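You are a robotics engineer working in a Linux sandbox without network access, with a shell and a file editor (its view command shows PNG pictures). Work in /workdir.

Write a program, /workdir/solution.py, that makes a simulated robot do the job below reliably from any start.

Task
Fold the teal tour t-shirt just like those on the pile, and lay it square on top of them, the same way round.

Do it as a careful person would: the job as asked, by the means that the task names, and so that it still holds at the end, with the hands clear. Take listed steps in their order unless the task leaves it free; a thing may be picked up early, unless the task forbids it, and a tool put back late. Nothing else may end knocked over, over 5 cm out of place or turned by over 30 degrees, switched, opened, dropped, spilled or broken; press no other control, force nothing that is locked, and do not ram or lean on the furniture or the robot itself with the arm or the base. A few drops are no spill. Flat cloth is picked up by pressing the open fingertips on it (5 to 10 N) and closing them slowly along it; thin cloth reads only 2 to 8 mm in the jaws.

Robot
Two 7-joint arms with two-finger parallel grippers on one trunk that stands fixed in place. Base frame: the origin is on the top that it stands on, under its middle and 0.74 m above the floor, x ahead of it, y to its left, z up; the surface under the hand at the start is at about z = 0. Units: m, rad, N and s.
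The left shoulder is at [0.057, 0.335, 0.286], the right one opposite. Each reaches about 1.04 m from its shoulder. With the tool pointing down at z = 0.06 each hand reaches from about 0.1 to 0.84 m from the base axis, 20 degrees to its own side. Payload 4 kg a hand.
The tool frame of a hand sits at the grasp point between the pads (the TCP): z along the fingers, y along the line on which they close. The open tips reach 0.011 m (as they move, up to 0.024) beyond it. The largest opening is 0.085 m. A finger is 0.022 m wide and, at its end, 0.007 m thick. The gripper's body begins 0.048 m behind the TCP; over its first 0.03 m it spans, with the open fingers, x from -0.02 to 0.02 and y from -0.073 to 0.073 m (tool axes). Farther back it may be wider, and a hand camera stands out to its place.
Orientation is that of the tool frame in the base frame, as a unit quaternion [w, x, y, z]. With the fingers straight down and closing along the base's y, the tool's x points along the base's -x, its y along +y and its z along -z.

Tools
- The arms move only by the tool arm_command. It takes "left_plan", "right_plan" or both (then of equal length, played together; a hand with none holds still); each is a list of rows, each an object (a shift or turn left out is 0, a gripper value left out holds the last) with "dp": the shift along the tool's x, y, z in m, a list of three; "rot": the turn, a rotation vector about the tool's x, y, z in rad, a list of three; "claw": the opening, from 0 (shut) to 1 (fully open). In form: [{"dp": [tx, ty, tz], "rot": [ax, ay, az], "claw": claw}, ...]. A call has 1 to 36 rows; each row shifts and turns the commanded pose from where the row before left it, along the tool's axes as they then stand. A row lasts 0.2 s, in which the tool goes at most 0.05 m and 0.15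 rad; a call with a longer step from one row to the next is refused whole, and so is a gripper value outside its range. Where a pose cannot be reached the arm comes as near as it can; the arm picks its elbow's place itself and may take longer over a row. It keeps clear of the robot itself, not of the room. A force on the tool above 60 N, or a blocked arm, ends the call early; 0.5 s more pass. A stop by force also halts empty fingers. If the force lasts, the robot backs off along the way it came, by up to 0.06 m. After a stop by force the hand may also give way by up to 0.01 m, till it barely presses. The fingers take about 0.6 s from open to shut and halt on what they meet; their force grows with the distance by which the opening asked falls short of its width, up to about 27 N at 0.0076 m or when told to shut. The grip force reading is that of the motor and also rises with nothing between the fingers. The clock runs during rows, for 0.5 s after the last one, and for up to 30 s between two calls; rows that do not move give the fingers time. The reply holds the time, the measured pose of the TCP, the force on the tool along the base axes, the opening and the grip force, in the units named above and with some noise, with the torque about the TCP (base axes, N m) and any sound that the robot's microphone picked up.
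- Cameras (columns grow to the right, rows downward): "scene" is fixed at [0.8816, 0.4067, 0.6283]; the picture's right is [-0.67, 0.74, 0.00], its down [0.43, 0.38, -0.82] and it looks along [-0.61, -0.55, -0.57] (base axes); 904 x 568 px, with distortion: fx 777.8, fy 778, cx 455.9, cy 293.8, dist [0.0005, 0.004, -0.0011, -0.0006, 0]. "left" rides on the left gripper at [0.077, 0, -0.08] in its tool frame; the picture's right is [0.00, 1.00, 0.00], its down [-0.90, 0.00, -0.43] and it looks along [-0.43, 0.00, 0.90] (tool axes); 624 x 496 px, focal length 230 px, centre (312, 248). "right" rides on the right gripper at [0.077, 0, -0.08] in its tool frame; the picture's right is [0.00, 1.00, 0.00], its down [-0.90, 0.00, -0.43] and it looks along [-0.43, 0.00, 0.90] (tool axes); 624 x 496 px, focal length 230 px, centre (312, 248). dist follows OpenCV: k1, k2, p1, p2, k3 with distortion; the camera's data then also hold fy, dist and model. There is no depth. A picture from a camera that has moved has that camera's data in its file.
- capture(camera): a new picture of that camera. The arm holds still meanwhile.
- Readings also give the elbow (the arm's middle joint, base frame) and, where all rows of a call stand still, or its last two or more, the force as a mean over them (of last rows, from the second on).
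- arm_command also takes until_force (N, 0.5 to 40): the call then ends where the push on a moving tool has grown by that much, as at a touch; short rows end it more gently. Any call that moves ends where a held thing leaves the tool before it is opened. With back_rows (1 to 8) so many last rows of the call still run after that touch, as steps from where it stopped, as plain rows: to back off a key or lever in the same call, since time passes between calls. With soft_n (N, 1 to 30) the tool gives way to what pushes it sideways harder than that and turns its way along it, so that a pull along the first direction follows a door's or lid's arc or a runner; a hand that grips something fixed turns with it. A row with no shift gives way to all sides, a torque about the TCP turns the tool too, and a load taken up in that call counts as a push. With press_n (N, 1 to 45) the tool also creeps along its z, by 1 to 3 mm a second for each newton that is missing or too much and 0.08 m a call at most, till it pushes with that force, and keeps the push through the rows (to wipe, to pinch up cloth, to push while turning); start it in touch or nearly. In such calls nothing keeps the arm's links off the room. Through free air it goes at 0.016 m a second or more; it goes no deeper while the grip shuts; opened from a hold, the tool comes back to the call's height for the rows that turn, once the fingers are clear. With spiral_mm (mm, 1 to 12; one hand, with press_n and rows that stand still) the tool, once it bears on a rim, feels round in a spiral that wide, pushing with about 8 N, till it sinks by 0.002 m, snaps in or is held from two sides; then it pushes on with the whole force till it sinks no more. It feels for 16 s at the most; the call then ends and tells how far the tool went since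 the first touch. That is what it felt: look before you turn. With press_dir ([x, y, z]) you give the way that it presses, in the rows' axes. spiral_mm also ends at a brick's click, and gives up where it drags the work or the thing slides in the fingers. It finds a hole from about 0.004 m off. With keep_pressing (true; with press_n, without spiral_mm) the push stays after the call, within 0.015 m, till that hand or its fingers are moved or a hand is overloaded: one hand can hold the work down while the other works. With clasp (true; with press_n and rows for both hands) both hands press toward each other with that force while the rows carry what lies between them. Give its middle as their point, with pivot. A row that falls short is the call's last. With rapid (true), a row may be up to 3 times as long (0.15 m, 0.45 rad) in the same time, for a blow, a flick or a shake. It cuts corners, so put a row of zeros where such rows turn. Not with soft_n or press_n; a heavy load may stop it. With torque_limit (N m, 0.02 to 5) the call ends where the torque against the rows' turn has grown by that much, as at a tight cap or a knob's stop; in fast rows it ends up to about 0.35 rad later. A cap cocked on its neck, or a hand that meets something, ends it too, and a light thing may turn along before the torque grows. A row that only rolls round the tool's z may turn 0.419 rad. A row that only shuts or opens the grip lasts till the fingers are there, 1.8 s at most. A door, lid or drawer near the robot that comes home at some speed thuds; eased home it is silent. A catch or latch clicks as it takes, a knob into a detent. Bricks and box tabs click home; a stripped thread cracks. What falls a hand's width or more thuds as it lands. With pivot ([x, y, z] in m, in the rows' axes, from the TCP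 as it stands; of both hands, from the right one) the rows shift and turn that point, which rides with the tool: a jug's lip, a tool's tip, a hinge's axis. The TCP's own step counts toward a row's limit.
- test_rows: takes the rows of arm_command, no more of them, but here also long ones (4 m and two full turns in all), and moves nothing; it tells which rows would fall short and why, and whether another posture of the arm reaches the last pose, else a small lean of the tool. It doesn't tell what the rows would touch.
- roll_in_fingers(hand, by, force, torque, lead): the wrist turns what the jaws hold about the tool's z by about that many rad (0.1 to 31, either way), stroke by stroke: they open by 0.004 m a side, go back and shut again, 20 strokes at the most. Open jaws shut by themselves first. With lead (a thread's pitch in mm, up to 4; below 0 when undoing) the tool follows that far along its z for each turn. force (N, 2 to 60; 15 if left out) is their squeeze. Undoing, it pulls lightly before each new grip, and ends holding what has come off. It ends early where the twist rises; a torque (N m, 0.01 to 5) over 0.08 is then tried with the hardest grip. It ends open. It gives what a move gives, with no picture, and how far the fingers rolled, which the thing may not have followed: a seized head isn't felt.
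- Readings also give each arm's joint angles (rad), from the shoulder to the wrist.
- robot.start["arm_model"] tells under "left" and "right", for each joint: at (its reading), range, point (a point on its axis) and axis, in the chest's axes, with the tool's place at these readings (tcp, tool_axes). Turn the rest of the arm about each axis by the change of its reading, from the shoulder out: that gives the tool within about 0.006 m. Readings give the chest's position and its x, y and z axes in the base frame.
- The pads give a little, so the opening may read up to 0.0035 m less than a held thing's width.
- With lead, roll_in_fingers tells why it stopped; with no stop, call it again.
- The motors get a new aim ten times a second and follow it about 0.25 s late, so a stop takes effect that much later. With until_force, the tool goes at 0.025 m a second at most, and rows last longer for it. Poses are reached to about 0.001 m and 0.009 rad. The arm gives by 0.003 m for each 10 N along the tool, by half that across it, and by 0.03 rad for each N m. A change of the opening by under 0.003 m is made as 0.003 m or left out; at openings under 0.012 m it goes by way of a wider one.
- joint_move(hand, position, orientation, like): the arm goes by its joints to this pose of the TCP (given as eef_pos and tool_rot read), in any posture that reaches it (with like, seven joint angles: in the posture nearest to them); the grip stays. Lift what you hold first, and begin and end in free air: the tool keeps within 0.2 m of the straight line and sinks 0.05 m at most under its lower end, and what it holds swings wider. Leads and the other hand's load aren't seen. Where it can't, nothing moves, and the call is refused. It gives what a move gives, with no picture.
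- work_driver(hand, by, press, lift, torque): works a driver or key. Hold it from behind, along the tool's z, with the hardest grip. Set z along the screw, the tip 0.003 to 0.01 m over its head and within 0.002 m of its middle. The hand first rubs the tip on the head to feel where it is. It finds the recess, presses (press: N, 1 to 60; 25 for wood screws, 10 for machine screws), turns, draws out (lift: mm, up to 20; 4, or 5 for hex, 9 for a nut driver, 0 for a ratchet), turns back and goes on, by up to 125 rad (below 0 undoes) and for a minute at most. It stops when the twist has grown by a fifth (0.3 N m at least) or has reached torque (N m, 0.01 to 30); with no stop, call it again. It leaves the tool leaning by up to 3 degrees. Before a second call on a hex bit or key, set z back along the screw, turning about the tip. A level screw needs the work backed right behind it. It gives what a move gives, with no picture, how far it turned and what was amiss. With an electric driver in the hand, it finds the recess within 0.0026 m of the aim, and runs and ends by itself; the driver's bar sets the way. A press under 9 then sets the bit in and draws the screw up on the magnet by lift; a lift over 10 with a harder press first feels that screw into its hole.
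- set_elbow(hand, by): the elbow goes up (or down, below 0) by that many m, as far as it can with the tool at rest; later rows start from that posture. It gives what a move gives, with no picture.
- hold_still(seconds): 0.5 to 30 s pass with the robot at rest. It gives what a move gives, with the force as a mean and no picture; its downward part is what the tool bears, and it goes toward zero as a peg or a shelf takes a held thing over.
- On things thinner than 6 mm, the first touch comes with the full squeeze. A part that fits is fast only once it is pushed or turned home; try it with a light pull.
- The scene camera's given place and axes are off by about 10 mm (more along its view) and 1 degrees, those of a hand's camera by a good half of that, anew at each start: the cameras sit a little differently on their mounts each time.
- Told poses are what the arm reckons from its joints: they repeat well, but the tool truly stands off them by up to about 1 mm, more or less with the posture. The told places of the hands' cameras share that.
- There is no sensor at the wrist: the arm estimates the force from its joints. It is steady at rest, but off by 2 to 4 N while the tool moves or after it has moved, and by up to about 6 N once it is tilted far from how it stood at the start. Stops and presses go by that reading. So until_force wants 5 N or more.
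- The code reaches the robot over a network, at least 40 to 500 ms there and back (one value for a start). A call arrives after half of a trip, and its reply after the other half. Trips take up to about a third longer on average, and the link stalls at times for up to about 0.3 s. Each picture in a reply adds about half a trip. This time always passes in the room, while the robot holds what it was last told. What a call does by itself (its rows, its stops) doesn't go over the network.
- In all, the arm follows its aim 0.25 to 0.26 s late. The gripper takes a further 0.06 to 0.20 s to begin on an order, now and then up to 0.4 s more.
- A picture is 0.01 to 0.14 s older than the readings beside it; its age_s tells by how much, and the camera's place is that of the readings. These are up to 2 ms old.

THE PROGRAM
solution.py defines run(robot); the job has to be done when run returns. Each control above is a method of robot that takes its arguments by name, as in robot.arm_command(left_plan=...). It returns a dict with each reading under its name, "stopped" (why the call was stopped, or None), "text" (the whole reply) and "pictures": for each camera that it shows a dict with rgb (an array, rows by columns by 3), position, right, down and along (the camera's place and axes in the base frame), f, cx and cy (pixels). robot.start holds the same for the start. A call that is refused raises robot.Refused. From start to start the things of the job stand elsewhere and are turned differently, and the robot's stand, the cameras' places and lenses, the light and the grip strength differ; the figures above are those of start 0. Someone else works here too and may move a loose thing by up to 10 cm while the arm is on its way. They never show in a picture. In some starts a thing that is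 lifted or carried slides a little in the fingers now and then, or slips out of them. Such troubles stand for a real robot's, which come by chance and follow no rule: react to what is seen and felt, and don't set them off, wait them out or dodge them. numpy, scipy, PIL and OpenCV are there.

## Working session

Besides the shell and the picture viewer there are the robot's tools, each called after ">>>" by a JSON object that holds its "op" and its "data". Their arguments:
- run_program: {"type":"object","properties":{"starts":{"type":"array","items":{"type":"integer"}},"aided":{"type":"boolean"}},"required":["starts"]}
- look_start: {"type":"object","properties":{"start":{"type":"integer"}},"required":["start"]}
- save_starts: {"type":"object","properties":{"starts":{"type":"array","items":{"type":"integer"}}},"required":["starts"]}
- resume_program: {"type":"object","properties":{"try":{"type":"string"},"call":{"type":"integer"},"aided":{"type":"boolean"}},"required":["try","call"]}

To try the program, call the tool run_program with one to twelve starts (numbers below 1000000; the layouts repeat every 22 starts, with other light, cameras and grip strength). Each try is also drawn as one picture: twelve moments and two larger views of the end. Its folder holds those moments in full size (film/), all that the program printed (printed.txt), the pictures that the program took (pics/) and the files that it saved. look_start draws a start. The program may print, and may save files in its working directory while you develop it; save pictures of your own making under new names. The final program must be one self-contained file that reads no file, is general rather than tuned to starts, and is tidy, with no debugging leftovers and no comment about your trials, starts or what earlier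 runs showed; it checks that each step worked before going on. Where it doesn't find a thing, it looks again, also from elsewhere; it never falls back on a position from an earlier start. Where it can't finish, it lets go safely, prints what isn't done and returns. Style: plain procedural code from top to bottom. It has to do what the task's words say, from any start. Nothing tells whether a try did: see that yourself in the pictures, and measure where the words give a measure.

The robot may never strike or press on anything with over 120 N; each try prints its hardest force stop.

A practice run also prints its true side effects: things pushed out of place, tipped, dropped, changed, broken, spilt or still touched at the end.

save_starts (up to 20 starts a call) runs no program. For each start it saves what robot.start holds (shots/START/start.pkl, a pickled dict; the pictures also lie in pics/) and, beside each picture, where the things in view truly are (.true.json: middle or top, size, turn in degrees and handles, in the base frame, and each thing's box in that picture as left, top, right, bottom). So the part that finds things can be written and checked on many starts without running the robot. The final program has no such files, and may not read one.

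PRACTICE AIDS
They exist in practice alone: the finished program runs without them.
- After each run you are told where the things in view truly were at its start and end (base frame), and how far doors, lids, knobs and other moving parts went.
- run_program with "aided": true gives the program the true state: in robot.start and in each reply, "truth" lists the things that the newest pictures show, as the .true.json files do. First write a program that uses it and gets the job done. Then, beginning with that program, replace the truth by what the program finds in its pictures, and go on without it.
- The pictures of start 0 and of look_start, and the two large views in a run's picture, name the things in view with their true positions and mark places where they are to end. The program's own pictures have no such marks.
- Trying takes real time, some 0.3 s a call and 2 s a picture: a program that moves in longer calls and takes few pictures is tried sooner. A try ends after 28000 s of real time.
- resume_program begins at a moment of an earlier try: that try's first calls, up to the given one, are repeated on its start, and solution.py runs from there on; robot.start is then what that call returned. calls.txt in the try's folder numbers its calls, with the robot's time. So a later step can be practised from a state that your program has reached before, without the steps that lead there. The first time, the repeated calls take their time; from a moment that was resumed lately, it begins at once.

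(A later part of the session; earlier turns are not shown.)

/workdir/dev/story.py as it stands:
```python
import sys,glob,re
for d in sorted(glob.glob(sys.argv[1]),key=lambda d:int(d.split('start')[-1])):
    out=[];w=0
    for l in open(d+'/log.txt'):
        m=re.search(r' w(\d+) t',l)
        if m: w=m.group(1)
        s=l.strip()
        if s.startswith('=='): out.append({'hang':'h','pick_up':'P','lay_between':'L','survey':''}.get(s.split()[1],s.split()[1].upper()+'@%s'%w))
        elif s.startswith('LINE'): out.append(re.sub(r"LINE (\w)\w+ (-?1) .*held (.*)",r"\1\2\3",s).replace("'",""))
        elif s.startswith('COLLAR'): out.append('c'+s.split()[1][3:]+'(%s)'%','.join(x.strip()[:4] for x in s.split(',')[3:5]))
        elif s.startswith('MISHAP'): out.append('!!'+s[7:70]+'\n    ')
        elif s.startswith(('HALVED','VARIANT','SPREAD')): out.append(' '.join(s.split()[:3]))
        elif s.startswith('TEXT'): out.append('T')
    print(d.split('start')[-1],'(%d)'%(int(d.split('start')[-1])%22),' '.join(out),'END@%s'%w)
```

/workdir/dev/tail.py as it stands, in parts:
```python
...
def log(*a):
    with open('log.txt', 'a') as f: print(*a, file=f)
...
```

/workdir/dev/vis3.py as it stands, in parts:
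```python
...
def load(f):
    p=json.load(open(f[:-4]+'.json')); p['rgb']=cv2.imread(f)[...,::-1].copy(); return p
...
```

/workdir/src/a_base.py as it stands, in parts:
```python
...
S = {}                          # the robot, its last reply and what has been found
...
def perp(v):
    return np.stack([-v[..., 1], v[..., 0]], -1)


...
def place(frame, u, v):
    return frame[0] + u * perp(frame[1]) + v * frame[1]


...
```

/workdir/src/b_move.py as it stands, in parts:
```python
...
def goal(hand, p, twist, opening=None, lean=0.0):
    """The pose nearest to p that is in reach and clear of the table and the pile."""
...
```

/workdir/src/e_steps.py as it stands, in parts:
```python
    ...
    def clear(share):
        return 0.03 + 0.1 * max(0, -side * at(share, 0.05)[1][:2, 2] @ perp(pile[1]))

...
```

View /workdir/pics/z0.png

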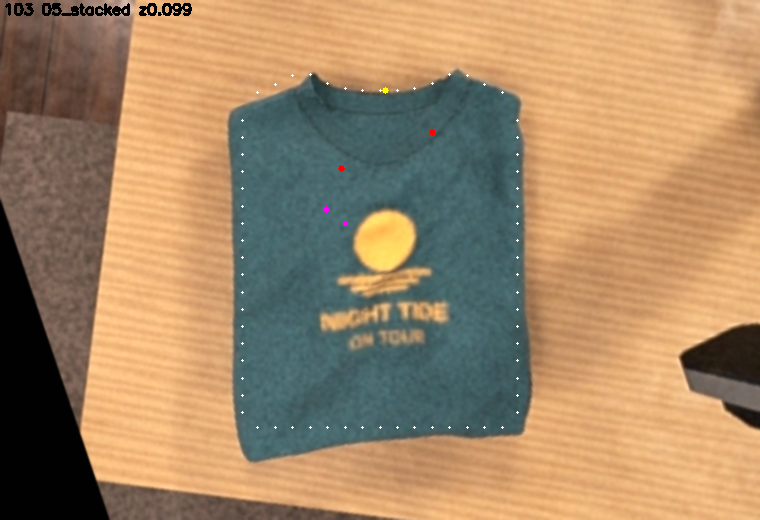

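View /workdir/runs/019_start103/film.png

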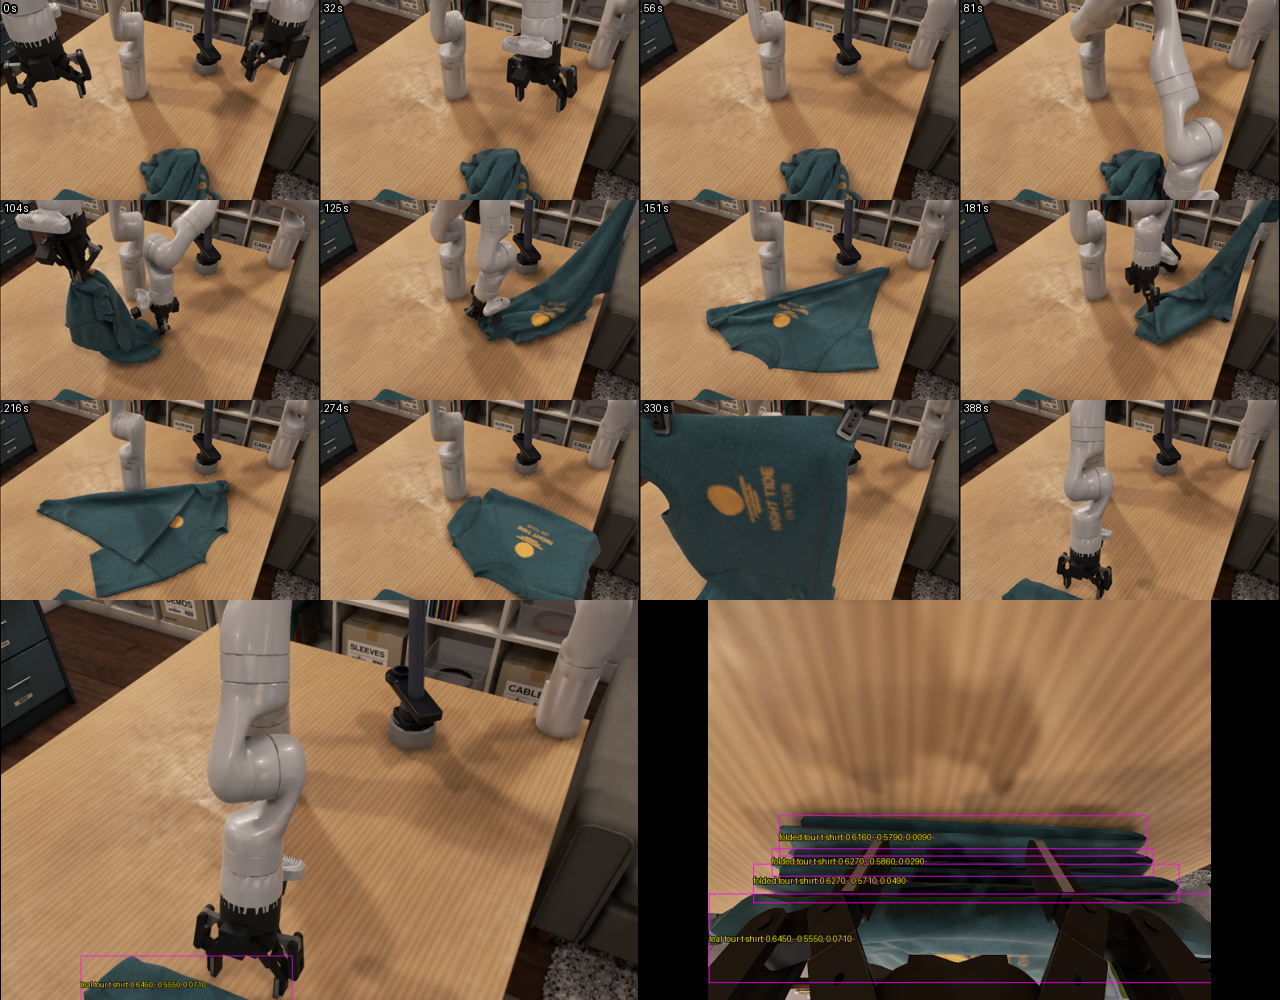

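```bash
cd /workdir && cat > dev/stk.py <<'EOF'
import sys,glob,pickle,re,os
exec(''.join(open('/workdir/src/%s.py'%n).read() for n in('a_base','b_move','c_see','d_plan','e_steps')))
for d in sorted(glob.glob(sys.argv[1]),key=lambda d:int(d.split('start')[-1])):
    res=[l.strip() for l in open(d+'/log.txt') if 'RESULT stacked' in l]
    hv=[l.strip() for l in open(d+'/log.txt') if 'HALVED' in l]
    for f,r in zip(sorted(glob.glob(d+'/look*stacked.pkl')),res):
        L=pickle.load(open(f,'rb')); S.clear(); S.update(L['S']); P=S['pile']; o=[]
        for h,v in (('left',0.335),('right',0.09)):
            for u,z in ((-0.08,0.41),(-0.16,0.2),(0.124,0.08)):
                p,ax,_=goal(h,np.r_[place(P,u,v),z],0); o.append('%.2f,%.2f'%(ax[:2,2]@perp(P[1]),ax[:2,2]@P[1]))
            o.append('|')
        print(d[5:],'(%d)'%(int(d.split('start')[-1])%22),' '.join(o),'\n    ',hv[-1][:14] if hv else '',r[15:230])
EOF
python3 dev/stk.py 'runs/01[68]_*'; python3 dev/story.py 'runs/018_*'
```

```text
016_start69 (3) -0.51,0.30 -0.47,0.25 0.00,-0.00 | 0.00,-0.00 0.00,-0.00 -0.00,-0.00 | 
     HALVED L 0.344 out 0.040 corners [[-0.151, 0.006], [0.137, 0.026], [-0.155, 0.384], [0.118, 0.345]] hem [[-0.07, 0.301], [0.007, 0.272]] sleeves [[-0.076, 0.122], [-0.013, 0.116]] neck [[0.019, 0.001]] top 0.112 open 0.32
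016_start74 (8) -0.69,-0.01 -0.67,-0.01 0.00,0.00 | -0.01,0.01 0.00,-0.00 0.00,-0.00 | 
     HALVED L 0.335 out 0.047 corners [[-0.147, 0.023], [0.14, 0.023], [-0.103, 0.409], [0.12, 0.342]] hem [[-0.022, 0.284], [0.007, 0.336]] sleeves [[-0.07, 0.098], [-0.06, 0.114]] neck [[-0.008, 0.013]] top 0.121 open 0.29
016_start76 (10) -0.79,0.16 -0.81,0.15 -0.01,0.00 | -0.02,0.02 0.00,-0.00 0.00,-0.00 | 
     HALVED L 0.351 out 0.024 corners [[-0.165, 0.008], [0.137, 0.038], [-0.139, 0.34], [0.122, 0.341]] hem [[-0.034, 0.105], [-0.001, 0.103]] sleeves [[-0.049, 0.135], [-0.021, 0.094]] neck [[0.011, 0.009]] top 0.108 open 0.31
016_start86 (20) -0.98,0.19 -0.98,0.18 -0.74,0.18 | -0.43,0.27 -0.36,0.20 0.00,-0.00 | 
     HALVED L 0.352 out 0.123 corners [[0.027, 0.007], [0.279, 0.008], [-0.038, 0.384], [0.273, 0.315]] hem [[0.063, 0.252], [0.12, 0.257]] sleeves [[0.097, 0.155], [0.108, 0.076]] neck [[0.135, 0.006]] top 0.116 open 0.31
018_start89 (1) -0.93,0.28 -0.96,0.26 -0.31,0.12 | -0.13,0.13 -0.00,0.00 0.00,-0.00 | 
     HALVED L 0.352 out 0.038 corners [[-0.149, 0.047], [0.126, 0.014], [-0.144, 0.383], [0.137, 0.356]] hem [[-0.057, 0.114], [0.035, 0.063]] sleeves [[-0.059, 0.111], [0.001, 0.189]] neck [[0.008, 0.013]] top 0.095 open 0.31
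018_start91 (3) -0.51,0.30 -0.47,0.24 0.00,-0.00 | 0.00,-0.00 0.00,-0.00 -0.00,-0.00 | 
     HALVED L 0.340 out 0.015 corners [[-0.129, 0.022], [0.134, 0.039], [-0.127, 0.349], [0.134, 0.351]] hem [[-0.023, 0.06], [0.072, 0.051]] sleeves [[-0.041, 0.158], [-0.018, 0.185]] neck [[0.002, 0.029]] top 0.107 open 0.27
018_start92 (4) -0.94,0.10 -0.99,0.10 -0.24,0.03 | -0.36,0.25 -0.28,0.17 0.00,-0.00 | 
     HALVED L 0.367 out 0.037 corners [[-0.131, 0.063], [0.124, 0.049], [-0.169, 0.349], [0.139, 0.365]] hem [[0.013, 0.149], [0.062, 0.086]] sleeves [[-0.048, 0.137], [-0.02, 0.147]] neck [[-0.01, 0.034]] top 0.109 open 0.29
018_start98 (10) -0.80,0.15 -0.83,0.14 -0.02,0.00 | -0.04,0.04 0.00,-0.00 0.00,-0.00 | 
     HALVED L 0.358 out 0.029 corners [[-0.137, 0.037], [0.143, 0.025], [-0.139, 0.366], [0.14, 0.352]] hem [[-0.019, 0.107], [0.075, 0.072]] sleeves [[-0.037, 0.147], [-0.029, 0.184]] neck [[0.005, 0.018]] top 0.116 open 0.31
018_start103 (15) -0.93,-0.20 -0.97,-0.19 -0.27,-0.07 | -0.09,0.01 0.00,-0.00 0.00,-0.00 | 
     HALVED L 0.359 out 0.034 corners [[-0.14, 0.036], [0.138, 0.035], [-0.168, 0.36], [0.138, 0.357]] hem [[-0.041, 0.123], [0.057, 0.064]] sleeves [[-0.051, 0.127], [-0.018, 0.17]] neck [[0.006, 0.021]] top 0.094 open 0.31
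018_start108 (20) -0.94,0.30 -0.95,0.28 -0.35,0.14 | -0.16,0.16 -0.04,0.03 0.00,-0.00 | 
     HALVED L 0.346 out 0.026 corners [[-0.122, 0.045], [0.141, 0.016], [-0.156, 0.371], [0.128, 0.352]] hem [[-0.068, 0.066], [0.029, 0.061]] sleeves [[-0.051, 0.129], [-0.03, 0.216]] neck [[0.009, 0.031]] top 0.097 open 0.30
88 (0) VARIANT 0.055  P h h L T l1[u0 0.01, h0 0.02] c016(0.42,0.43) SPREAD side 1 HALVE@1303 !!halve stopped in row 12 (left hand): the held thing left the to
     P h h L T l1[u0 0.01, h0 0.02] c012(0.44,0.42) SPREAD side 1 HALVE@2583 c020(0.51,0.46) HALVED L 0.354 STACK@2896 END@3291
89 (1) VARIANT 0.055  P h h L T l1[u1 0.03, h1 0.02] c039(0.45,0.43) h L T l1[u0 0.01, h0 0.03] c017(0.42,0.46) SPREAD side 1 HALVE@1999 c035(0.57,0.24) HALVED L 0.352 STACK@2383 CHECK@2661 !!check the shirt does not lie square on the pile
     P h h END@3295
91 (3) VARIANT 0.055  P h h L r1[h1 0.03, u1 0.02] c032(0.51,0.41) h L T r-1[h1 0.03, u1 0.02] c020(0.43,0.48) SPREAD side 1 HALVE@2217 c015(0.19,0.44) HALVED L 0.340 STACK@2519 CHECK@2835 END@2867
92 (4) VARIANT 0.055  P h h L T l1[u1 0.09, h1 0.08] c027(0.45,0.44) h L T l1[u0 0.01, h0 0.00] c023(0.49,0.47) SPREAD side 1 HALVE@2248 c022(0.57,0.52) HALVED L 0.367 STACK@2523 SLIDE@2523 CHECK@2897 !!check cloth sticks out beside the pile
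     P END@3222
94 (6) VARIANT 0.07  P h h L r1[h1 0.02, u1 0.14] c033(0.05,1.24) h L l1[h0 0.02, u0 0.02] c046(-0.1,0.11) h L r-1[h1 0.03, u1 0.01] c021(0.41,0.48) SPREAD side 1 HALVE@2912 END@3219
95 (7) VARIANT 0.07  P h h !!hang stopped in row 12 (right hand): the held thing left the to
     P h h L T l1[h0 0.03, u0 0.01] c016(0.51,0.47) h L l-1[u1 0.00, h1 0.02] c020(0.43,0.61) SPREAD side -1 HALVE@2621 c036(0.44,0.36) HALVED L 0.349 STACK@2917 SLIDE@2917 END@3278
98 (10) VARIANT 0.07  P h h L l1[u0 0.01, h0 0.02] c016(0.46,0.43) SPREAD side 1 HALVE@1209 c014(0.51,0.39) HALVED L 0.358 STACK@1784 CHECK@2159 !!check cloth sticks out beside the pile
     P h h L r1[h1 0.02, u1 0.02] c019(0.43,0.41) END@3315
101 (13) VARIANT 0.07  P h h L T l1[u1 0.11, h1 0.07] c048(0.53,1.16) h L T l1[h0 0.01, u0 0.01] c038(0.55,0.46) h L T l1[u1 0.01, u0 0.01] c069(0.09,1.58) h END@3282
103 (15) VARIANT 0.07  P h h L r1[h0 0.02, u0 0.01] c022(0.46,0.44) h L l-1[u1 0.01, h1 0.01] c017(0.49,0.48) SPREAD side -1 HALVE@2382 c020(0.48,0.43) HALVED L 0.359 STACK@2770 SLIDE@2770 CHECK@3244 !!check cloth sticks out beside the pile
     P END@3282
104 (16) VARIANT 0.07  P h h L T l1[u1 0.02, h1 0.03] c015(0.45,0.49) h L r-1[h1 0.03, u1 0.03] c067(1.01,0.70) h L r-1[u1 0.02, h1 0.24] c075(-0.3,0.34) h L END@3231
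108 (20) VARIANT 0.055  P h h L T l1[u1 0.03, h1 0.01] c034(0.58,0.48) h L r1[h0 0.03, u0 0.02] c020(0.45,0.46) SPREAD side -1 HALVE@2117 c017(0.49,0.28) HALVED L 0.346 STACK@2403 SLIDE@2403 CHECK@2738 !!check cloth sticks out beside the pile
     P h h END@3221
307 (21) VARIANT 0.055  P h h L l1[h0 0.02, u0 0.01] c020(0.48,0.46) h L l-1[u1 0.01, h1 0.02] c062(0.63,0.38) h L r1[h0 0.02, u0 0.01] c020(0.59,0.54) h L END@3217
```

```bash
cd /workdir && cat > dev/v2.py <<'EOF'
import sys,glob,pickle,re,os
exec(''.join(open('/workdir/src/%s.py'%n).read() for n in('a_base','b_move','c_see','d_plan','e_steps')))
rows=[]
for f in sorted(glob.glob(sys.argv[1])):
    L=pickle.load(open(f,'rb')); rows.append(np.hstack([v[1]['rgb'][...,::-1] for v in L['data']]))
cv2.imwrite('pics/v0.png',cv2.resize(np.vstack(rows),None,fx=0.75,fy=0.75,interpolation=cv2.INTER_AREA))
EOF
python3 dev/v2.py 'runs/019_start103/look*mid.pkl'; grep VARIANT runs/019_start103/log.txt | cut -c1-250; grep -v '^     Q' runs/019_start103/log.txt | sed -n 1,60p | cut -c1-200
```

```text
  VARIANT mid yaw corners [[-0.162, 0.043], [0.036, 0.029], [-0.162, 0.384], [0.047, 0.361]] hem [[-0.046, 0.11], [-0.008, 0.069]] sleeves [[-0.085, 0.152], [-0.012, 0.167]] neck [[-0.061, 0.034]] top 0.190 open 0.23
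  VARIANT end yaw corners [[-0.139, 0.043], [0.134, 0.026], [-0.125, 0.378], [0.132, 0.361]] hem [[-0.031, 0.11], [0.062, 0.065]] sleeves [[-0.052, 0.139], [-0.012, 0.166]] neck [[0.007, 0.026]] top 0.109 open 0.28
  VARIANT mid shift corners [[-0.142, 0.02], [0.024, 0.001], [-0.156, 0.368], [0.042, 0.357]] hem [[-0.014, 0.101], [0.001, 0.061]] sleeves [[-0.088, 0.143], [-0.013, 0.146]] neck [[-0.022, 0.036]] top 0.188 open 0.22
  VARIANT end shift corners [[-0.133, 0.029], [0.137, 0.027], [-0.126, 0.37], [0.13, 0.361]] hem [[-0.012, 0.101], [0.059, 0.061]] sleeves [[-0.051, 0.136], [-0.013, 0.146]] neck [[0.012, 0.02]] top 0.103 open 0.28
  VARIANT mid yaw+drift corners [[-0.163, 0.027], [0.009, 0.001], [-0.157, 0.377], [0.047, 0.355]] hem [[-0.044, 0.098], [-0.011, 0.06]] sleeves [[-0.1, 0.145], [-0.035, 0.154]] neck [[-0.056, 0.028]] top 0.188 open 0.23
  VARIANT end yaw+drift corners [[-0.151, 0.039], [0.135, 0.027], [-0.125, 0.376], [0.128, 0.359]] hem [[-0.038, 0.098], [0.056, 0.062]] sleeves [[-0.053, 0.139], [-0.034, 0.153]] neck [[0.007, 0.021]] top 0.101 open 0.29
   PILE [0.638, -0.58, 0.049] 143.0
1 travel<over_pile /1 w3 t 261.6  | l [0.62, -0.145, 0.186] F[-1, -1, -2] g0.0851 | r [0.32, -0.395, 0.102] F[0, -1, 0] g0.0851
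2 travel<over_pile l w5 t 266.6  | l [0.25, 0.66, 0.45] F[2, 0, -1] g0.0851 | r [0.32, -0.395, 0.102] F[0, -1, 0] g0.0851
3 travel<view_from /1 w6 t 267.7  | l [0.25, 0.66, 0.45] F[2, 0, -1] g0.0851 | r [0.32, -0.395, 0.185] F[1, -2, 0] g0.0851
4 travel<view_from r w9 t 271.8  | l [0.25, 0.66, 0.45] F[2, 0, -1] g0.0851 | r [0.542, -0.544, 0.449] F[1, -1, 0] g0.0851
  PILEFIT [0.638, -0.579] 143.2 [0.275, 0.358, 0.055] margins [0.002, 0.039, -0.017, 0.008, -0.01, -0.017, -0.031, -0.002]
6 travel<look r w11 t 274.1  | l [0.25, 0.66, 0.45] F[2, 0, -1] g0.0851 | r [0.318, -0.385, 0.501] F[1, -2, 0] g0.0851
7 travel<look l w15 t 281.0  | l [0.318, 0.015, 0.5] F[1, -1, -1] g0.0851 | r [0.318, -0.385, 0.5] F[0, -2, 0] g0.0851
  SAVE 1 halve {'own_corners': [[0.585, -0.135, -0.036], [0.315, -0.377, 0.001], [0.21, -0.326, 0.001], [0.591, -0.086, -0.141]], 'neck': [0.495, -0.299, 0.002], 'top_z': 0.037, 'corners': [[0.446, 0.
  COLLAR 0.0020 [0.506, -0.308, 2.295, 0.499, 0.429, 0.992]
  HALVED L 0.359 top [0.061, 0.034, 0.011, 0.02, 0.001, 0.027, 0.05] corners [[-0.215, 0.07], [0.259, 0.091], [-0.202, 0.345], [0.24, 0.344]] hem [[-0.17, 0.085], [0.192, 0.066]] sleeves [[-0.206, 0.1
== stack
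== slide [([0.638, -0.58, 0.049], 143.0)]
10 travel<slide_pile l w20 t 287.1  | l [0.25, 0.66, 0.45] F[-1, -1, -1] g0.0851 | r [0.318, -0.385, 0.5] F[0, -2, 0] g0.0851
11 travel<slide_pile r w22 t 291.6  | l [0.25, 0.66, 0.45] F[-1, -1, -1] g0.0851 | r [0.821, -0.706, 0.182] F[0, 0, 0] g0.0851
12 slide_pile<stack /9 w24 t 294.0  | l [0.25, 0.66, 0.45] F[-1, -1, -1] g0.0851 | r [0.821, -0.706, 0.008] F[0, -1, 1] g0.0851
   PILE [0.541, -0.493, 0.049] 142.0
13 slide_pile<stack /20 w29 t 298.5  | l [0.25, 0.66, 0.45] F[-1, -1, -1] g0.0851 | r [0.67, -0.579, 0.005] F[6, -5, 7] g0.0855
14 slide_pile<stack /7 w31 t 300.6  | l [0.25, 0.66, 0.45] F[-1, -1, -1] g0.0851 | r [0.693, -0.59, 0.167] F[1, -1, -1] g0.0851
  SLID [0.533, -0.501] 147.8
15 travel<view_from r w33 t 304.6  | l [0.25, 0.66, 0.45] F[-1, -1, -1] g0.0851 | r [0.436, -0.472, 0.45] F[0, -1, 0] g0.0851
  LAYERS [([0.541, -0.493, 0.049], 142.0)]
17 travel<over_pile l w34 t 305.5  | l [0.25, 0.66, 0.45] F[-1, -1, -1] g0.0851 | r [0.436, -0.472, 0.45] F[0, -1, 0] g0.0851
18 travel<view_from r w34 t 306.3  | l [0.25, 0.66, 0.45] F[-1, 0, -1] g0.0851 | r [0.436, -0.472, 0.45] F[0, -1, 0] g0.0851
  PILEFIT [0.542, -0.493] 142.4 [0.275, 0.358, 0.055] margins [0.002, 0.039, -0.01, -0.001, -0.027, -0.013, -0.023, -0.001]
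20 travel<pinch r w38 t 311.0  | l [0.25, 0.66, 0.45] F[-1, 0, -1] g0.0851 | r [0.332, -0.312, 0.14] F[1, -2, 1] g0.0851
21 travel<pinch l w42 t 317.6  | l [0.184, -0.129, 0.14] F[2, -1, 0] g0.0851 | r [0.333, -0.312, 0.14] F[1, -2, 1] g0.0851
22 pinch<lift_line /2 w43 t 318.6  | l [0.185, -0.128, 0.065] F[-1, 1, 0] g0.0604 | r [0.331, -0.31, 0.065] F[0, 0, 0] g0.0600
23 pinch<lift_line /16 w64 t 322.8  | l [0.185, -0.13, 0.004] F[-1, 1, 8] g0.0068 | r [0.334, -0.311, 0.004] F[1, 0, 12] g0.0080
24 glide<lift_line /15 w89 t 326.9  | l [0.382, 0.025, 0.575] F[0, -1, -2] g0.0068 | r [0.529, -0.152, 0.574] F[0, -1, -2] g0.0072
25 glide<lay /13 w106 t 330.3  | l [0.587, -0.329, 0.549] F[-1, -2, 0] g0.0068 | r [0.498, -0.545, 0.547] F[-1, 0, 0] g0.0072
26 lay<lay /15 w135 t 334.6  | l [0.61, -0.342, 0.167] F[0, -2, -1] g0.0061 | r [0.478, -0.535, 0.166] F[2, 0, 1] g0.0068
  SAVE 2 mid {'own_corners': [[0.536, -0.575, 0.07], [0.481, -0.585, 0.1], [0.592, -0.566, 0.071], [0.544, -0.51, 0.06]], 'neck': [0.502, -0.645, 0.075], 'top_z': 0.19, 'corners': [[0.795, -0.429, 0.0
  VARIANT mid yaw corners [[-0.162, 0.043], [0.036, 0.029], [-0.162, 0.384], [0.047, 0.361]] hem [[-0.046, 0.11], [-0.008, 0.069]] sleeves [[-0.085, 0.152], [-0.012, 0.167]] neck [[-0.061, 0.034]] top
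29 lay<stack /4 w150 t 336.2  | l [0.54, -0.287, 0.076] F[0, 0, 0] g0.0061 | r [0.398, -0.475, 0.075] F[2, -1, 2] g0.0072
  VARIANT end yaw corners [[-0.139, 0.043], [0.134, 0.026], [-0.125, 0.378], [0.132, 0.361]] hem [[-0.031, 0.11], [0.062, 0.065]] sleeves [[-0.052, 0.139], [-0.012, 0.166]] neck [[0.007, 0.026]] top 0
30 glide<lay /13 w174 t 339.7  | l [0.661, -0.381, 0.572] F[-2, -2, -2] g0.0053 | r [0.518, -0.566, 0.575] F[1, 0, -1] g0.0068
31 glide<lay /5 w183 t 341.5  | l [0.589, -0.344, 0.548] F[0, 0, -1] g0.0053 | r [0.446, -0.529, 0.548] F[1, -1, -1] g0.0068
32 lay<lay /15 w210 t 345.5  | l [0.609, -0.347, 0.165] F[0, -1, -1] g0.0049 | r [0.465, -0.533, 0.165] F[1, 0, 0] g0.0068
  SAVE 3 mid {'own_corners': [[0.505, -0.563, 0.067], [0.469, -0.586, 0.097], [0.59, -0.575, 0.067], [0.532, -0.527, 0.06]], 'neck': [0.472, -0.62, 0.06], 'top_z': 0.188, 'corners': [[0.781, -0.438, 0
  VARIANT mid shift corners [[-0.142, 0.02], [0.024, 0.001], [-0.156, 0.368], [0.042, 0.357]] hem [[-0.014, 0.101], [0.001, 0.061]] sleeves [[-0.088, 0.143], [-0.013, 0.146]] neck [[-0.022, 0.036]] to
35 lay<stack /4 w223 t 347.1  | l [0.541, -0.288, 0.077] F[2, -2, 3] g0.0049 | r [0.397, -0.475, 0.076] F[2, -1, 2] g0.0072
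  VARIANT end shift corners [[-0.133, 0.029], [0.137, 0.027], [-0.126, 0.37], [0.13, 0.361]] hem [[-0.012, 0.101], [0.059, 0.061]] sleeves [[-0.051, 0.136], [-0.013, 0.146]] neck [[0.012, 0.02]] top 0
36 glide<lay /13 w248 t 351.0  | l [0.662, -0.381, 0.572] F[0, -2, -3] g0.0042 | r [0.518, -0.568, 0.573] F[0, 0, -1] g0.0068
37 glide<lay /5 w256 t 352.6  | l [0.576, -0.343, 0.548] F[0, -2, -2] g0.0042 | r [0.485, -0.559, 0.548] F[0, 0, 1] g0.0068
38 lay<lay /15 w282 t 357.0  | l [0.604, -0.344, 0.165] F[-1, -1, 0] g0.0042 | r [0.475, -0.539, 0.165] F[2, -2, 0] g0.0068
  SAVE 4 mid {'own_corners': [[0.527, -0.584, 0.068], [0.478, -0.594, 0.096], [0.6, -0.581, 0.071], [0.554, -0.534, 0.061]], 'neck': [0.494, -0.647, 0.07], 'top_z': 0.188, 'corners': [[0.787, -0.432, 
  VARIANT mid yaw+drift corners [[-0.163, 0.027], [0.009, 0.001], [-0.157, 0.377], [0.047, 0.355]] hem [[-0.044, 0.098], [-0.011, 0.06]] sleeves [[-0.1, 0.145], [-0.035, 0.154]] neck [[-0.056, 0.028]]
41 lay<stack /4 w296 t 358.6  | l [0.541, -0.29, 0.079] F[2, -3, 2] g0.0042 | r [0.399, -0.476, 0.075] F[2, -1, 3] g0.0072
  VARIANT end yaw+drift corners [[-0.151, 0.039], [0.135, 0.027], [-0.125, 0.376], [0.128, 0.359]] hem [[-0.038, 0.098], [0.056, 0.062]] sleeves [[-0.053, 0.139], [-0.034, 0.153]] neck [[0.007, 0.021]
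42 let_go<stack /7 w305 t 361.1  | l [0.524, -0.276, 0.165] F[1, -1, 0] g0.0851 | r [0.382, -0.463, 0.165] F[1, -2, 1] g0.0851
43 travel<over_pile l w307 t 366.7  | l [0.25, 0.66, 0.45] F[-1, -1, 1] g0.0851 | r [0.382, -0.463, 0.165] F[1, -2, 1] g0.0851
44 travel<view_from r w310 t 372.2  | l [0.25, 0.66, 0.45] F[-1, -1, 0] g0.0851 | r [0.443, -0.466, 0.45] F[0, 0, -1] g0.0851
  SAVE 5 stacked {'own_corners': [[0.523, -0.58, 0.061], [0.429, -0.553, 0.07], [0.56, -0.557, 0.082], [0.553, -0.534, 0.06]], 'neck': [0.441, -0.615, 0.063], 'top_z': 0.099, 'corners': [[0.762, -0.41
  RESULT sun [0.005, 0.17] turn 2.1
  RESULT stacked out 0.033 corners [[-0.153, 0.039], [0.136, 0.026], [-0.126, 0.377], [0.139, 0.356]] hem [[-0.038, 0.099], [0.053, 0.063]] sleeves [[-0.054, 0.139], [-0.034, 0.153]] neck [[0.005, 0.0
== slide [([0.541, -0.493, 0.049], 142.0)]
46 travel<slide_pile l w312 t 373.3  | l [0.25, 0.66, 0.45] F[-1, -1, 0] g0.0851 | r [0.443, -0.466, 0.45] F[0, 0, -1] g0.0851
47 travel<slide_pile r w315 t 380.6  | l [0.25, 0.66, 0.45] F[-1, -1, 0] g0.0851 | r [0.4, -0.373, 0.175] F[1, -1, 1] g0.0851
48 slide_pile<withdraw /9 w316 t 383.1  | l [0.25, 0.66, 0.45] F[-1, -1, 0] g0.0851 | r [0.399, -0.374, 0.0] F[-1, -1, 0] g0.0851
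```

View /workdir/pics/v0.png

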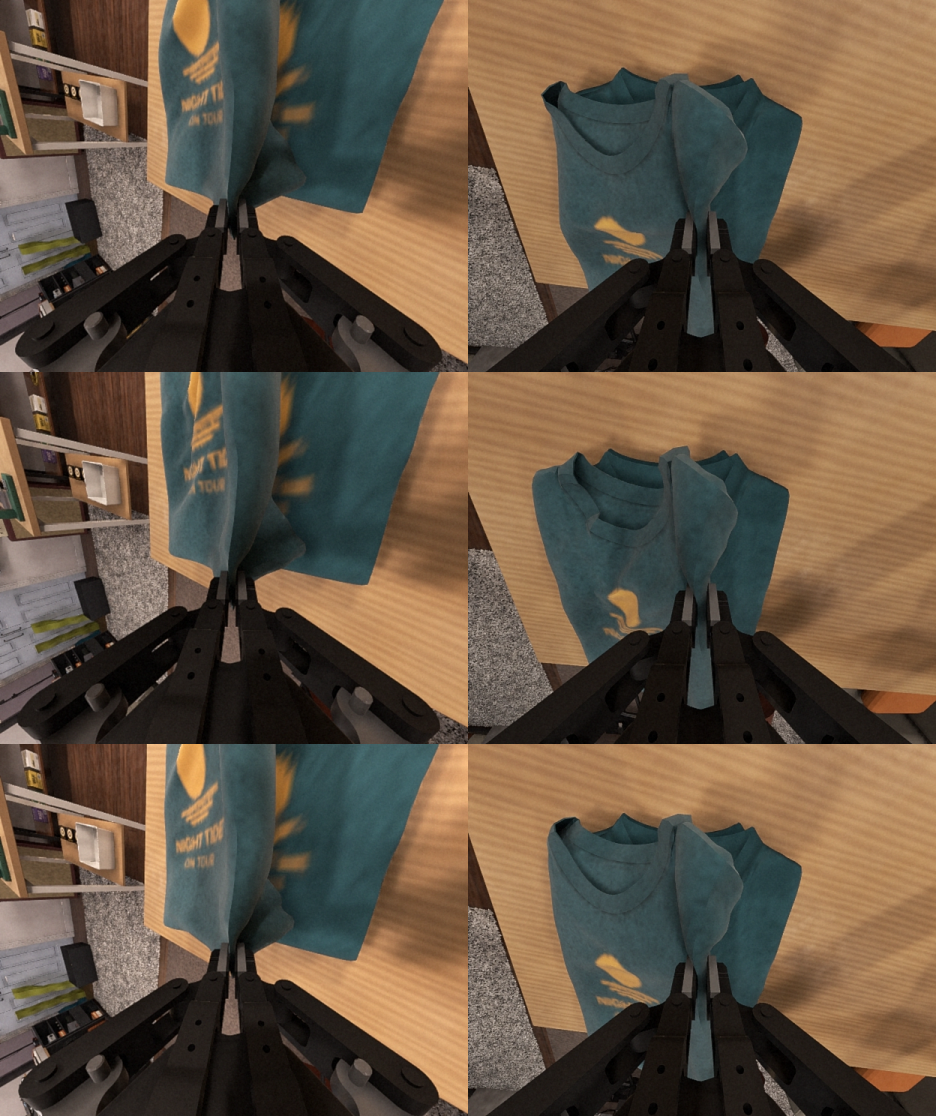

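```bash
cd /workdir && for s in 92 98 89 108; do echo "#### $s"; grep -v '^     Q' runs/018_start$s/log.txt | awk '/== check/{f=1} f' | head -32 | cut -c1-190; done
```

```text
#### 92
== check
118 travel<over_pile l w2901 t 369.1  | l [0.25, 0.66, 0.45] F[2, -1, -1] g0.0853 | r [0.652, -0.25, 0.45] F[0, 2, 0] g0.0853
119 travel<view_from r w2902 t 370.2  | l [0.25, 0.66, 0.45] F[2, -1, -1] g0.0853 | r [0.652, -0.25, 0.45] F[0, 2, 0] g0.0853
  MISHAP check cloth sticks out beside the pile
== pick_up
121 travel<look r w2907 t 372.9  | l [0.25, 0.66, 0.45] F[2, -1, -1] g0.0853 | r [0.52, -0.437, 0.5] F[0, 0, -1] g0.0853
122 travel<look l w2913 t 378.1  | l [0.52, -0.037, 0.499] F[1, 0, 0] g0.0853 | r [0.52, -0.437, 0.5] F[0, 0, -1] g0.0853
  SAVE 10 pick_up {'own_corners': [[0.727, -0.248, 0.061], [0.651, -0.27, 0.078], [0.77, -0.293, 0.087], [0.753, -0.269, 0.06]], 'neck': [0.679, -0.355, 0.062], 'top_z': 0.109, 'corners': [[
125 travel<pick_up l w2923 t 384.6  | l [0.25, 0.66, 0.45] F[0, 0, 0] g0.0853 | r [0.52, -0.436, 0.5] F[0, 0, -1] g0.0853
126 travel<pinch r w2928 t 389.1  | l [0.25, 0.66, 0.45] F[1, 1, 0] g0.0853 | r [1.008, -0.262, 0.153] F[0, 1, -1] g0.0853
127 pinch<take /2 w2936 t 390.4  | l [0.25, 0.66, 0.451] F[1, 1, 0] g0.0853 | r [1.008, -0.261, 0.077] F[0, 2, -1] g0.0452
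128 pinch<take /17 w3034 t 394.7  | l [0.25, 0.66, 0.451] F[1, 1, 0] g0.0853 | r [1.009, -0.261, 0.027] F[1, 2, 14] g0.0000
   ERR [0.0, 0.021]
129 pinch<take /2 w3064 t 395.9  | l [0.25, 0.66, 0.451] F[1, 1, 0] g0.0853 | r [1.009, -0.261, 0.028] F[1, 3, 14] g0.0524
   PILE [0.732, -0.223, 0.049] 146.0
130 pinch<take /13 w3189 t 399.3  | l [0.249, 0.66, 0.451] F[1, 1, 0] g0.0853 | r [1.01, -0.268, 0.008] F[2, -3, 15] g0.0000
   PILE [0.727, -0.221, 0.049] 147.0
131 pinch<take /2 w3222 t 400.5  | l [0.25, 0.66, 0.451] F[1, 1, 0] g0.0853 | r [1.01, -0.265, 0.005] F[4, 0, 9] g0.0595
Traceback (most recent call last):
  File "solution.py", line 1174, in run
    try: variant(robot); real_run(Spy(robot))
                         ~~~~~~~~^^^^^^^^^^^^
  File "solution.py", line 1059, in run
    stack(*halve(*spread()))
                  ~~~~~~^^
  File "solution.py", line 1134, in wrapped
    try: r = old(*a, **k)
             ~~~^^^^^^^^^
  File "solution.py", line 1134, in wrapped
    try: r = old(*a, **k)
             ~~~^^^^^^^^^
  File "solution.py", line 897, in spread
#### 98
== check
88 travel<over_pile l w2164 t 242.4  | l [0.25, 0.66, 0.45] F[-1, -1, 0] g0.0851 | r [0.517, -0.266, 0.45] F[-1, 0, -2] g0.0851
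89 travel<view_from r w2164 t 243.2  | l [0.25, 0.66, 0.45] F[-2, -1, 0] g0.0851 | r [0.517, -0.266, 0.45] F[-1, 0, -2] g0.0851
  MISHAP check cloth sticks out beside the pile
== pick_up
91 travel<look r w2168 t 245.2  | l [0.25, 0.66, 0.45] F[-2, -1, 0] g0.0851 | r [0.52, -0.452, 0.5] F[0, 1, -2] g0.0851
92 travel<look l w2173 t 250.2  | l [0.52, -0.053, 0.499] F[2, -2, 0] g0.0849 | r [0.52, -0.452, 0.5] F[0, 1, -2] g0.0851
  SAVE 8 pick_up {'own_corners': [[0.582, -0.311, 0.066], [0.492, -0.267, 0.064], [0.624, -0.296, 0.071], [0.645, -0.265, 0.06]], 'neck': [0.501, -0.355, 0.061], 'top_z': 0.116, 'corners': [
95 travel<look l w2179 t 251.4  | l [0.52, -0.052, 0.5] F[2, -2, 0] g0.0849 | r [0.52, -0.452, 0.5] F[0, 1, -2] g0.0851
96 travel<look r w2179 t 252.1  | l [0.52, -0.052, 0.5] F[2, -2, 0] g0.0849 | r [0.52, -0.452, 0.5] F[0, 1, -2] g0.0851
  SAVE 9 pick_up {'own_corners': [[0.582, -0.311, 0.066], [0.492, -0.267, 0.064], [0.624, -0.296, 0.071], [0.645, -0.265, 0.06]], 'neck': [0.501, -0.355, 0.061], 'top_z': 0.116, 'corners': [
99 travel<pick_up l w2187 t 257.7  | l [0.249, 0.66, 0.45] F[1, 0, 0] g0.0851 | r [0.52, -0.452, 0.5] F[0, 1, -2] g0.0851
100 travel<pinch r w2192 t 261.7  | l [0.25, 0.66, 0.45] F[2, 0, 0] g0.0851 | r [0.628, -0.296, 0.199] F[-1, 0, -1] g0.0851
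101 pinch<pick_up /2 w2193 t 262.7  | l [0.25, 0.66, 0.45] F[1, 0, 0] g0.0851 | r [0.629, -0.296, 0.126] F[-2, 0, -2] g0.0453
102 pinch<pick_up /16 w2260 t 266.5  | l [0.25, 0.66, 0.45] F[2, 0, 0] g0.0851 | r [0.63, -0.294, 0.067] F[-2, 1, 10] g0.0039
== hang
103 hang<spread /22 w2380 t 271.7  | l [0.25, 0.66, 0.45] F[2, 0, 0] g0.0851 | r [0.442, 0.392, 0.79] F[1, 0, -1] g0.0028
   ERR [0.0, 0.015]
104 hang<spread /17 w2418 t 275.9  | l [0.25, 0.66, 0.45] F[1, 0, 0] g0.0851 | r [0.403, -0.309, 0.339] F[-3, 0, -2] g0.0028
105 travel<view_from l w2455 t 280.9  | l [0.335, 0.146, 0.36] F[1, -1, 0] g0.0849 | r [0.403, -0.309, 0.339] F[-2, 0, -2] g0.0028
  SAVE 10 hang {'own_corners': [[0.446, 0.019, 0.007], [0.38, 0.084, 0.008], [0.397, -0.249, 0.001], [0.466, -0.262, 0.08]], 'neck': [0.374, -0.29, 0.153], 'top_z': 0.347, 'corners': [[0.476
107 travel<pinch l w2489 t 285.0  | l [0.375, 0.063, 0.141] F[0, -2, 1] g0.0851 | r [0.403, -0.309, 0.339] F[-3, 0, -3] g0.0028
108 pinch<take /2 w2496 t 286.0  | l [0.375, 0.063, 0.066] F[1, 0, 0] g0.0453 | r [0.403, -0.309, 0.339] F[-3, 0, -3] g0.0028
109 pinch<take /16 w2529 t 289.8  | l [0.376, 0.063, 0.002] F[0, -2, 4] g0.0053 | r [0.403, -0.309, 0.339] F[-3, 0, -2] g0.0028
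== hang
110 hang<spread /7 w2555 t 291.9  | l [0.376, 0.063, 0.002] F[0, -1, 4] g0.0053 | r [0.25, -0.659, 0.452] F[-2, 1, -3] g0.0851
111 hang<spread /21 w2617 t 297.2  | l [0.388, -0.36, 0.797] F[-1, -4, -2] g0.0032 | r [0.25, -0.659, 0.451] F[-2, 1, -3] g0.0851
112 hang<spread /16 w2659 t 301.1  | l [0.356, 0.341, 0.44] F[0, -1, 2] g0.0032 | r [0.25, -0.659, 0.451] F[-2, 1, -2] g0.0851
113 travel<view_from r w2692 t 305.0  | l [0.356, 0.341, 0.44] F[0, -1, 3] g0.0032 | r [0.298, -0.124, 0.36] F[-2, 1, -1] g0.0851
  SAVE 11 hang {'own_corners': [[0.304, 0.381, 0.023], [0.336, 0.35, 0.44], [0.336, 0.184, 0.001], [0.444, -0.142, 0.011]], 'neck': [0.335, 0.033, 0.014], 'top_z': 0.46, 'corners': [[0.418, 
115 travel<pinch r w2734 t 310.1  | l [0.356, 0.341, 0.44] F[0, -1, 3] g0.0032 | r [0.443, -0.124, 0.141] F[-1, 1, 0] g0.0851
116 pinch<take /2 w2742 t 311.1  | l [0.356, 0.341, 0.44] F[0, -1, 3] g0.0032 | r [0.443, -0.124, 0.065] F[-2, 0, -2] g0.0453
#### 89
== check
117 travel<over_pile l w2664 t 338.5  | l [0.25, 0.66, 0.45] F[-1, 1, 0] g0.0851 | r [0.574, -0.312, 0.45] F[1, 0, 0] g0.0851
118 travel<view_from r w2664 t 339.2  | l [0.25, 0.66, 0.45] F[-1, 1, 0] g0.0851 | r [0.574, -0.312, 0.45] F[1, 0, 0] g0.0851
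  MISHAP check the shirt does not lie square on the pile
== pick_up
120 travel<look r w2669 t 341.5  | l [0.25, 0.66, 0.45] F[-1, 1, 0] g0.0851 | r [0.519, -0.509, 0.5] F[-1, 0, 1] g0.0851
121 travel<look l w2674 t 346.8  | l [0.519, -0.109, 0.5] F[-2, 0, -1] g0.0851 | r [0.52, -0.508, 0.5] F[-1, -1, 1] g0.0851
  SAVE 10 pick_up {'own_corners': [[0.661, -0.389, 0.06], [0.566, -0.345, 0.069], [0.66, -0.393, 0.073], [0.688, -0.298, 0.06]], 'neck': [0.542, -0.396, 0.061], 'top_z': 0.095, 'corners': [[
124 travel<look r w2677 t 348.0  | l [0.52, -0.108, 0.5] F[-2, 1, -1] g0.0851 | r [0.52, -0.508, 0.5] F[-1, 0, 1] g0.0851
125 travel<look l w2678 t 348.8  | l [0.52, -0.108, 0.5] F[-2, 1, -1] g0.0851 | r [0.52, -0.508, 0.5] F[-1, -1, 1] g0.0851
  SAVE 11 pick_up {'own_corners': [[0.661, -0.389, 0.06], [0.566, -0.345, 0.069], [0.66, -0.393, 0.073], [0.688, -0.298, 0.06]], 'neck': [0.542, -0.396, 0.061], 'top_z': 0.095, 'corners': [[
128 travel<pick_up l w2686 t 354.5  | l [0.25, 0.66, 0.451] F[1, 2, 0] g0.0851 | r [0.52, -0.508, 0.5] F[-1, -1, 1] g0.0851
129 travel<pinch r w2691 t 359.1  | l [0.25, 0.66, 0.451] F[0, 2, 0] g0.0851 | r [0.681, -0.354, 0.193] F[0, 0, 0] g0.0851
130 pinch<pick_up /2 w2693 t 360.1  | l [0.25, 0.659, 0.451] F[1, 2, -1] g0.0851 | r [0.681, -0.355, 0.119] F[0, 0, 1] g0.0452
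131 pinch<pick_up /16 w2762 t 363.9  | l [0.25, 0.66, 0.451] F[1, 2, 0] g0.0851 | r [0.684, -0.352, 0.066] F[0, 2, 13] g0.0044
   ERR [0.0, 0.01]
== hang
132 hang<spread /22 w2853 t 369.0  | l [0.25, 0.66, 0.451] F[0, 1, -1] g0.0851 | r [0.487, 0.338, 0.789] F[1, 1, -3] g0.0036
   ERR [0.0, 0.013]
133 hang<spread /17 w2916 t 373.1  | l [0.25, 0.66, 0.45] F[1, 1, 0] g0.0851 | r [0.414, -0.361, 0.339] F[-1, 0, -1] g0.0032
134 travel<view_from l w2991 t 378.1  | l [0.371, 0.097, 0.36] F[0, 1, -1] g0.0851 | r [0.414, -0.361, 0.339] F[0, -1, -1] g0.0032
  SAVE 12 hang {'own_corners': [[0.455, -0.382, 0.165], [0.471, -0.364, 0.053], [0.397, -0.301, 0.001], [0.492, -0.335, 0.096]], 'neck': [0.44, -0.388, 0.2], 'top_z': 0.356, 'corners': [[0.5
136 travel<pinch l w3059 t 382.1  | l [0.493, -0.202, 0.137] F[-1, 1, 1] g0.0851 | r [0.414, -0.361, 0.339] F[0, -1, -1] g0.0032
137 pinch<take /2 w3074 t 383.1  | l [0.495, -0.201, 0.064] F[1, 3, 0] g0.0452 | r [0.414, -0.361, 0.339] F[0, -1, -1] g0.0032
138 pinch<take /16 w3140 t 386.9  | l [0.494, -0.202, 0.003] F[-1, 1, 4] g0.0025 | r [0.414, -0.361, 0.339] F[0, -1, -1] g0.0032
== hang
139 hang<spread /6 w3196 t 389.1  | l [0.494, -0.202, 0.003] F[0, 1, 2] g0.0025 | r [0.25, -0.659, 0.451] F[0, 0, 0] g0.0847
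140 hang<spread /19 w3295 t 393.6  | l [0.43, -0.393, 0.797] F[-4, 4, -4] g0.0025 | r [0.25, -0.659, 0.451] F[0, 0, 1] g0.0847
Traceback (most recent call last):
  File "solution.py", line 1174, in run
    try: variant(robot); real_run(Spy(robot))
                         ~~~~~~~~^^^^^^^^^^^^
#### 108
== check
120 travel<over_pile l w2740 t 370.4  | l [0.25, 0.66, 0.45] F[0, 0, 0] g0.0851 | r [0.593, -0.311, 0.45] F[-3, 0, 0] g0.0851
121 travel<view_from r w2741 t 371.3  | l [0.25, 0.66, 0.45] F[0, 0, 0] g0.0851 | r [0.593, -0.311, 0.45] F[-3, 0, 0] g0.0851
  MISHAP check cloth sticks out beside the pile
== pick_up
123 travel<look r w2745 t 373.8  | l [0.25, 0.66, 0.45] F[0, 0, 0] g0.0851 | r [0.52, -0.507, 0.5] F[-1, 1, 0] g0.0851
124 travel<look l w2752 t 381.1  | l [0.52, -0.107, 0.5] F[-3, 1, -1] g0.0851 | r [0.52, -0.507, 0.5] F[-1, 1, 0] g0.0851
  SAVE 10 pick_up {'own_corners': [[0.646, -0.424, 0.06], [0.585, -0.348, 0.07], [0.687, -0.374, 0.06], [0.745, -0.306, 0.06]], 'neck': [0.572, -0.382, 0.061], 'top_z': 0.097, 'corners': [[0
127 travel<look r w2755 t 382.6  | l [0.52, -0.107, 0.5] F[-3, 1, -1] g0.0851 | r [0.52, -0.507, 0.5] F[-1, 1, 0] g0.0851
128 travel<look l w2756 t 383.4  | l [0.52, -0.107, 0.5] F[-3, 1, -1] g0.0851 | r [0.52, -0.507, 0.5] F[-1, 1, 0] g0.0851
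  SAVE 11 pick_up {'own_corners': [[0.646, -0.424, 0.06], [0.585, -0.348, 0.07], [0.687, -0.374, 0.06], [0.745, -0.306, 0.06]], 'neck': [0.572, -0.382, 0.061], 'top_z': 0.097, 'corners': [[0
131 travel<pick_up l w2763 t 389.4  | l [0.25, 0.66, 0.45] F[-2, 0, 0] g0.0851 | r [0.52, -0.507, 0.5] F[-1, 1, 0] g0.0851
132 travel<pinch r w2768 t 394.0  | l [0.25, 0.66, 0.45] F[-2, 0, 0] g0.0851 | r [0.698, -0.352, 0.201] F[-2, 1, 0] g0.0851
133 pinch<pick_up /2 w2770 t 395.1  | l [0.25, 0.66, 0.45] F[-2, 0, 0] g0.0851 | r [0.697, -0.353, 0.128] F[-4, 1, 0] g0.0451
134 pinch<pick_up /16 w2835 t 398.9  | l [0.25, 0.66, 0.45] F[-2, 0, 0] g0.0851 | r [0.699, -0.352, 0.066] F[-2, -1, 8] g0.0035
== hang
135 hang<spread /22 w2932 t 404.0  | l [0.25, 0.66, 0.45] F[-2, 0, 1] g0.0851 | r [0.435, 0.273, 0.794] F[-3, 2, 1] g0.0028
136 hang<spread /17 w2996 t 408.2  | l [0.25, 0.66, 0.45] F[-2, -1, 0] g0.0851 | r [0.367, -0.421, 0.337] F[-2, 3, -1] g0.0028
137 travel<view_from l w3064 t 413.6  | l [0.338, 0.047, 0.36] F[-2, 1, 0] g0.0851 | r [0.367, -0.42, 0.337] F[-2, 3, 0] g0.0028
  SAVE 12 hang {'own_corners': [[0.439, -0.028, 0.015], [0.402, 0.002, 0.004], [0.308, -0.303, 0.013], [0.446, -0.34, 0.085]], 'neck': [0.381, -0.405, 0.149], 'top_z': 0.351, 'corners': [[0.
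139 travel<pinch l w3112 t 417.3  | l [0.424, 0.083, 0.141] F[-2, 2, -1] g0.0851 | r [0.367, -0.42, 0.337] F[-2, 3, 0] g0.0028
140 pinch<take /2 w3126 t 418.3  | l [0.424, 0.083, 0.067] F[-3, 1, 0] g0.0451 | r [0.367, -0.42, 0.337] F[-2, 3, 0] g0.0028
141 pinch<take /16 w3179 t 422.2  | l [0.426, 0.082, 0.003] F[-2, 1, 7] g0.0066 | r [0.367, -0.42, 0.337] F[-2, 3, 0] g0.0028
== hang
142 hang<spread /6 w3221 t 424.1  | l [0.426, 0.082, 0.003] F[-1, 1, 5] g0.0066 | r [0.25, -0.66, 0.45] F[-2, 1, 0] g0.0851
Traceback (most recent call last):
  File "solution.py", line 1174, in run
    try: variant(robot); real_run(Spy(robot))
                         ~~~~~~~~^^^^^^^^^^^^
  File "solution.py", line 1059, in run
    stack(*halve(*spread()))
                  ~~~~~~^^
```

```bash
cd /workdir && python3 dev/zoom.py 'runs/018_*' 'stacked' 3 0.0014
```

```text
6
```

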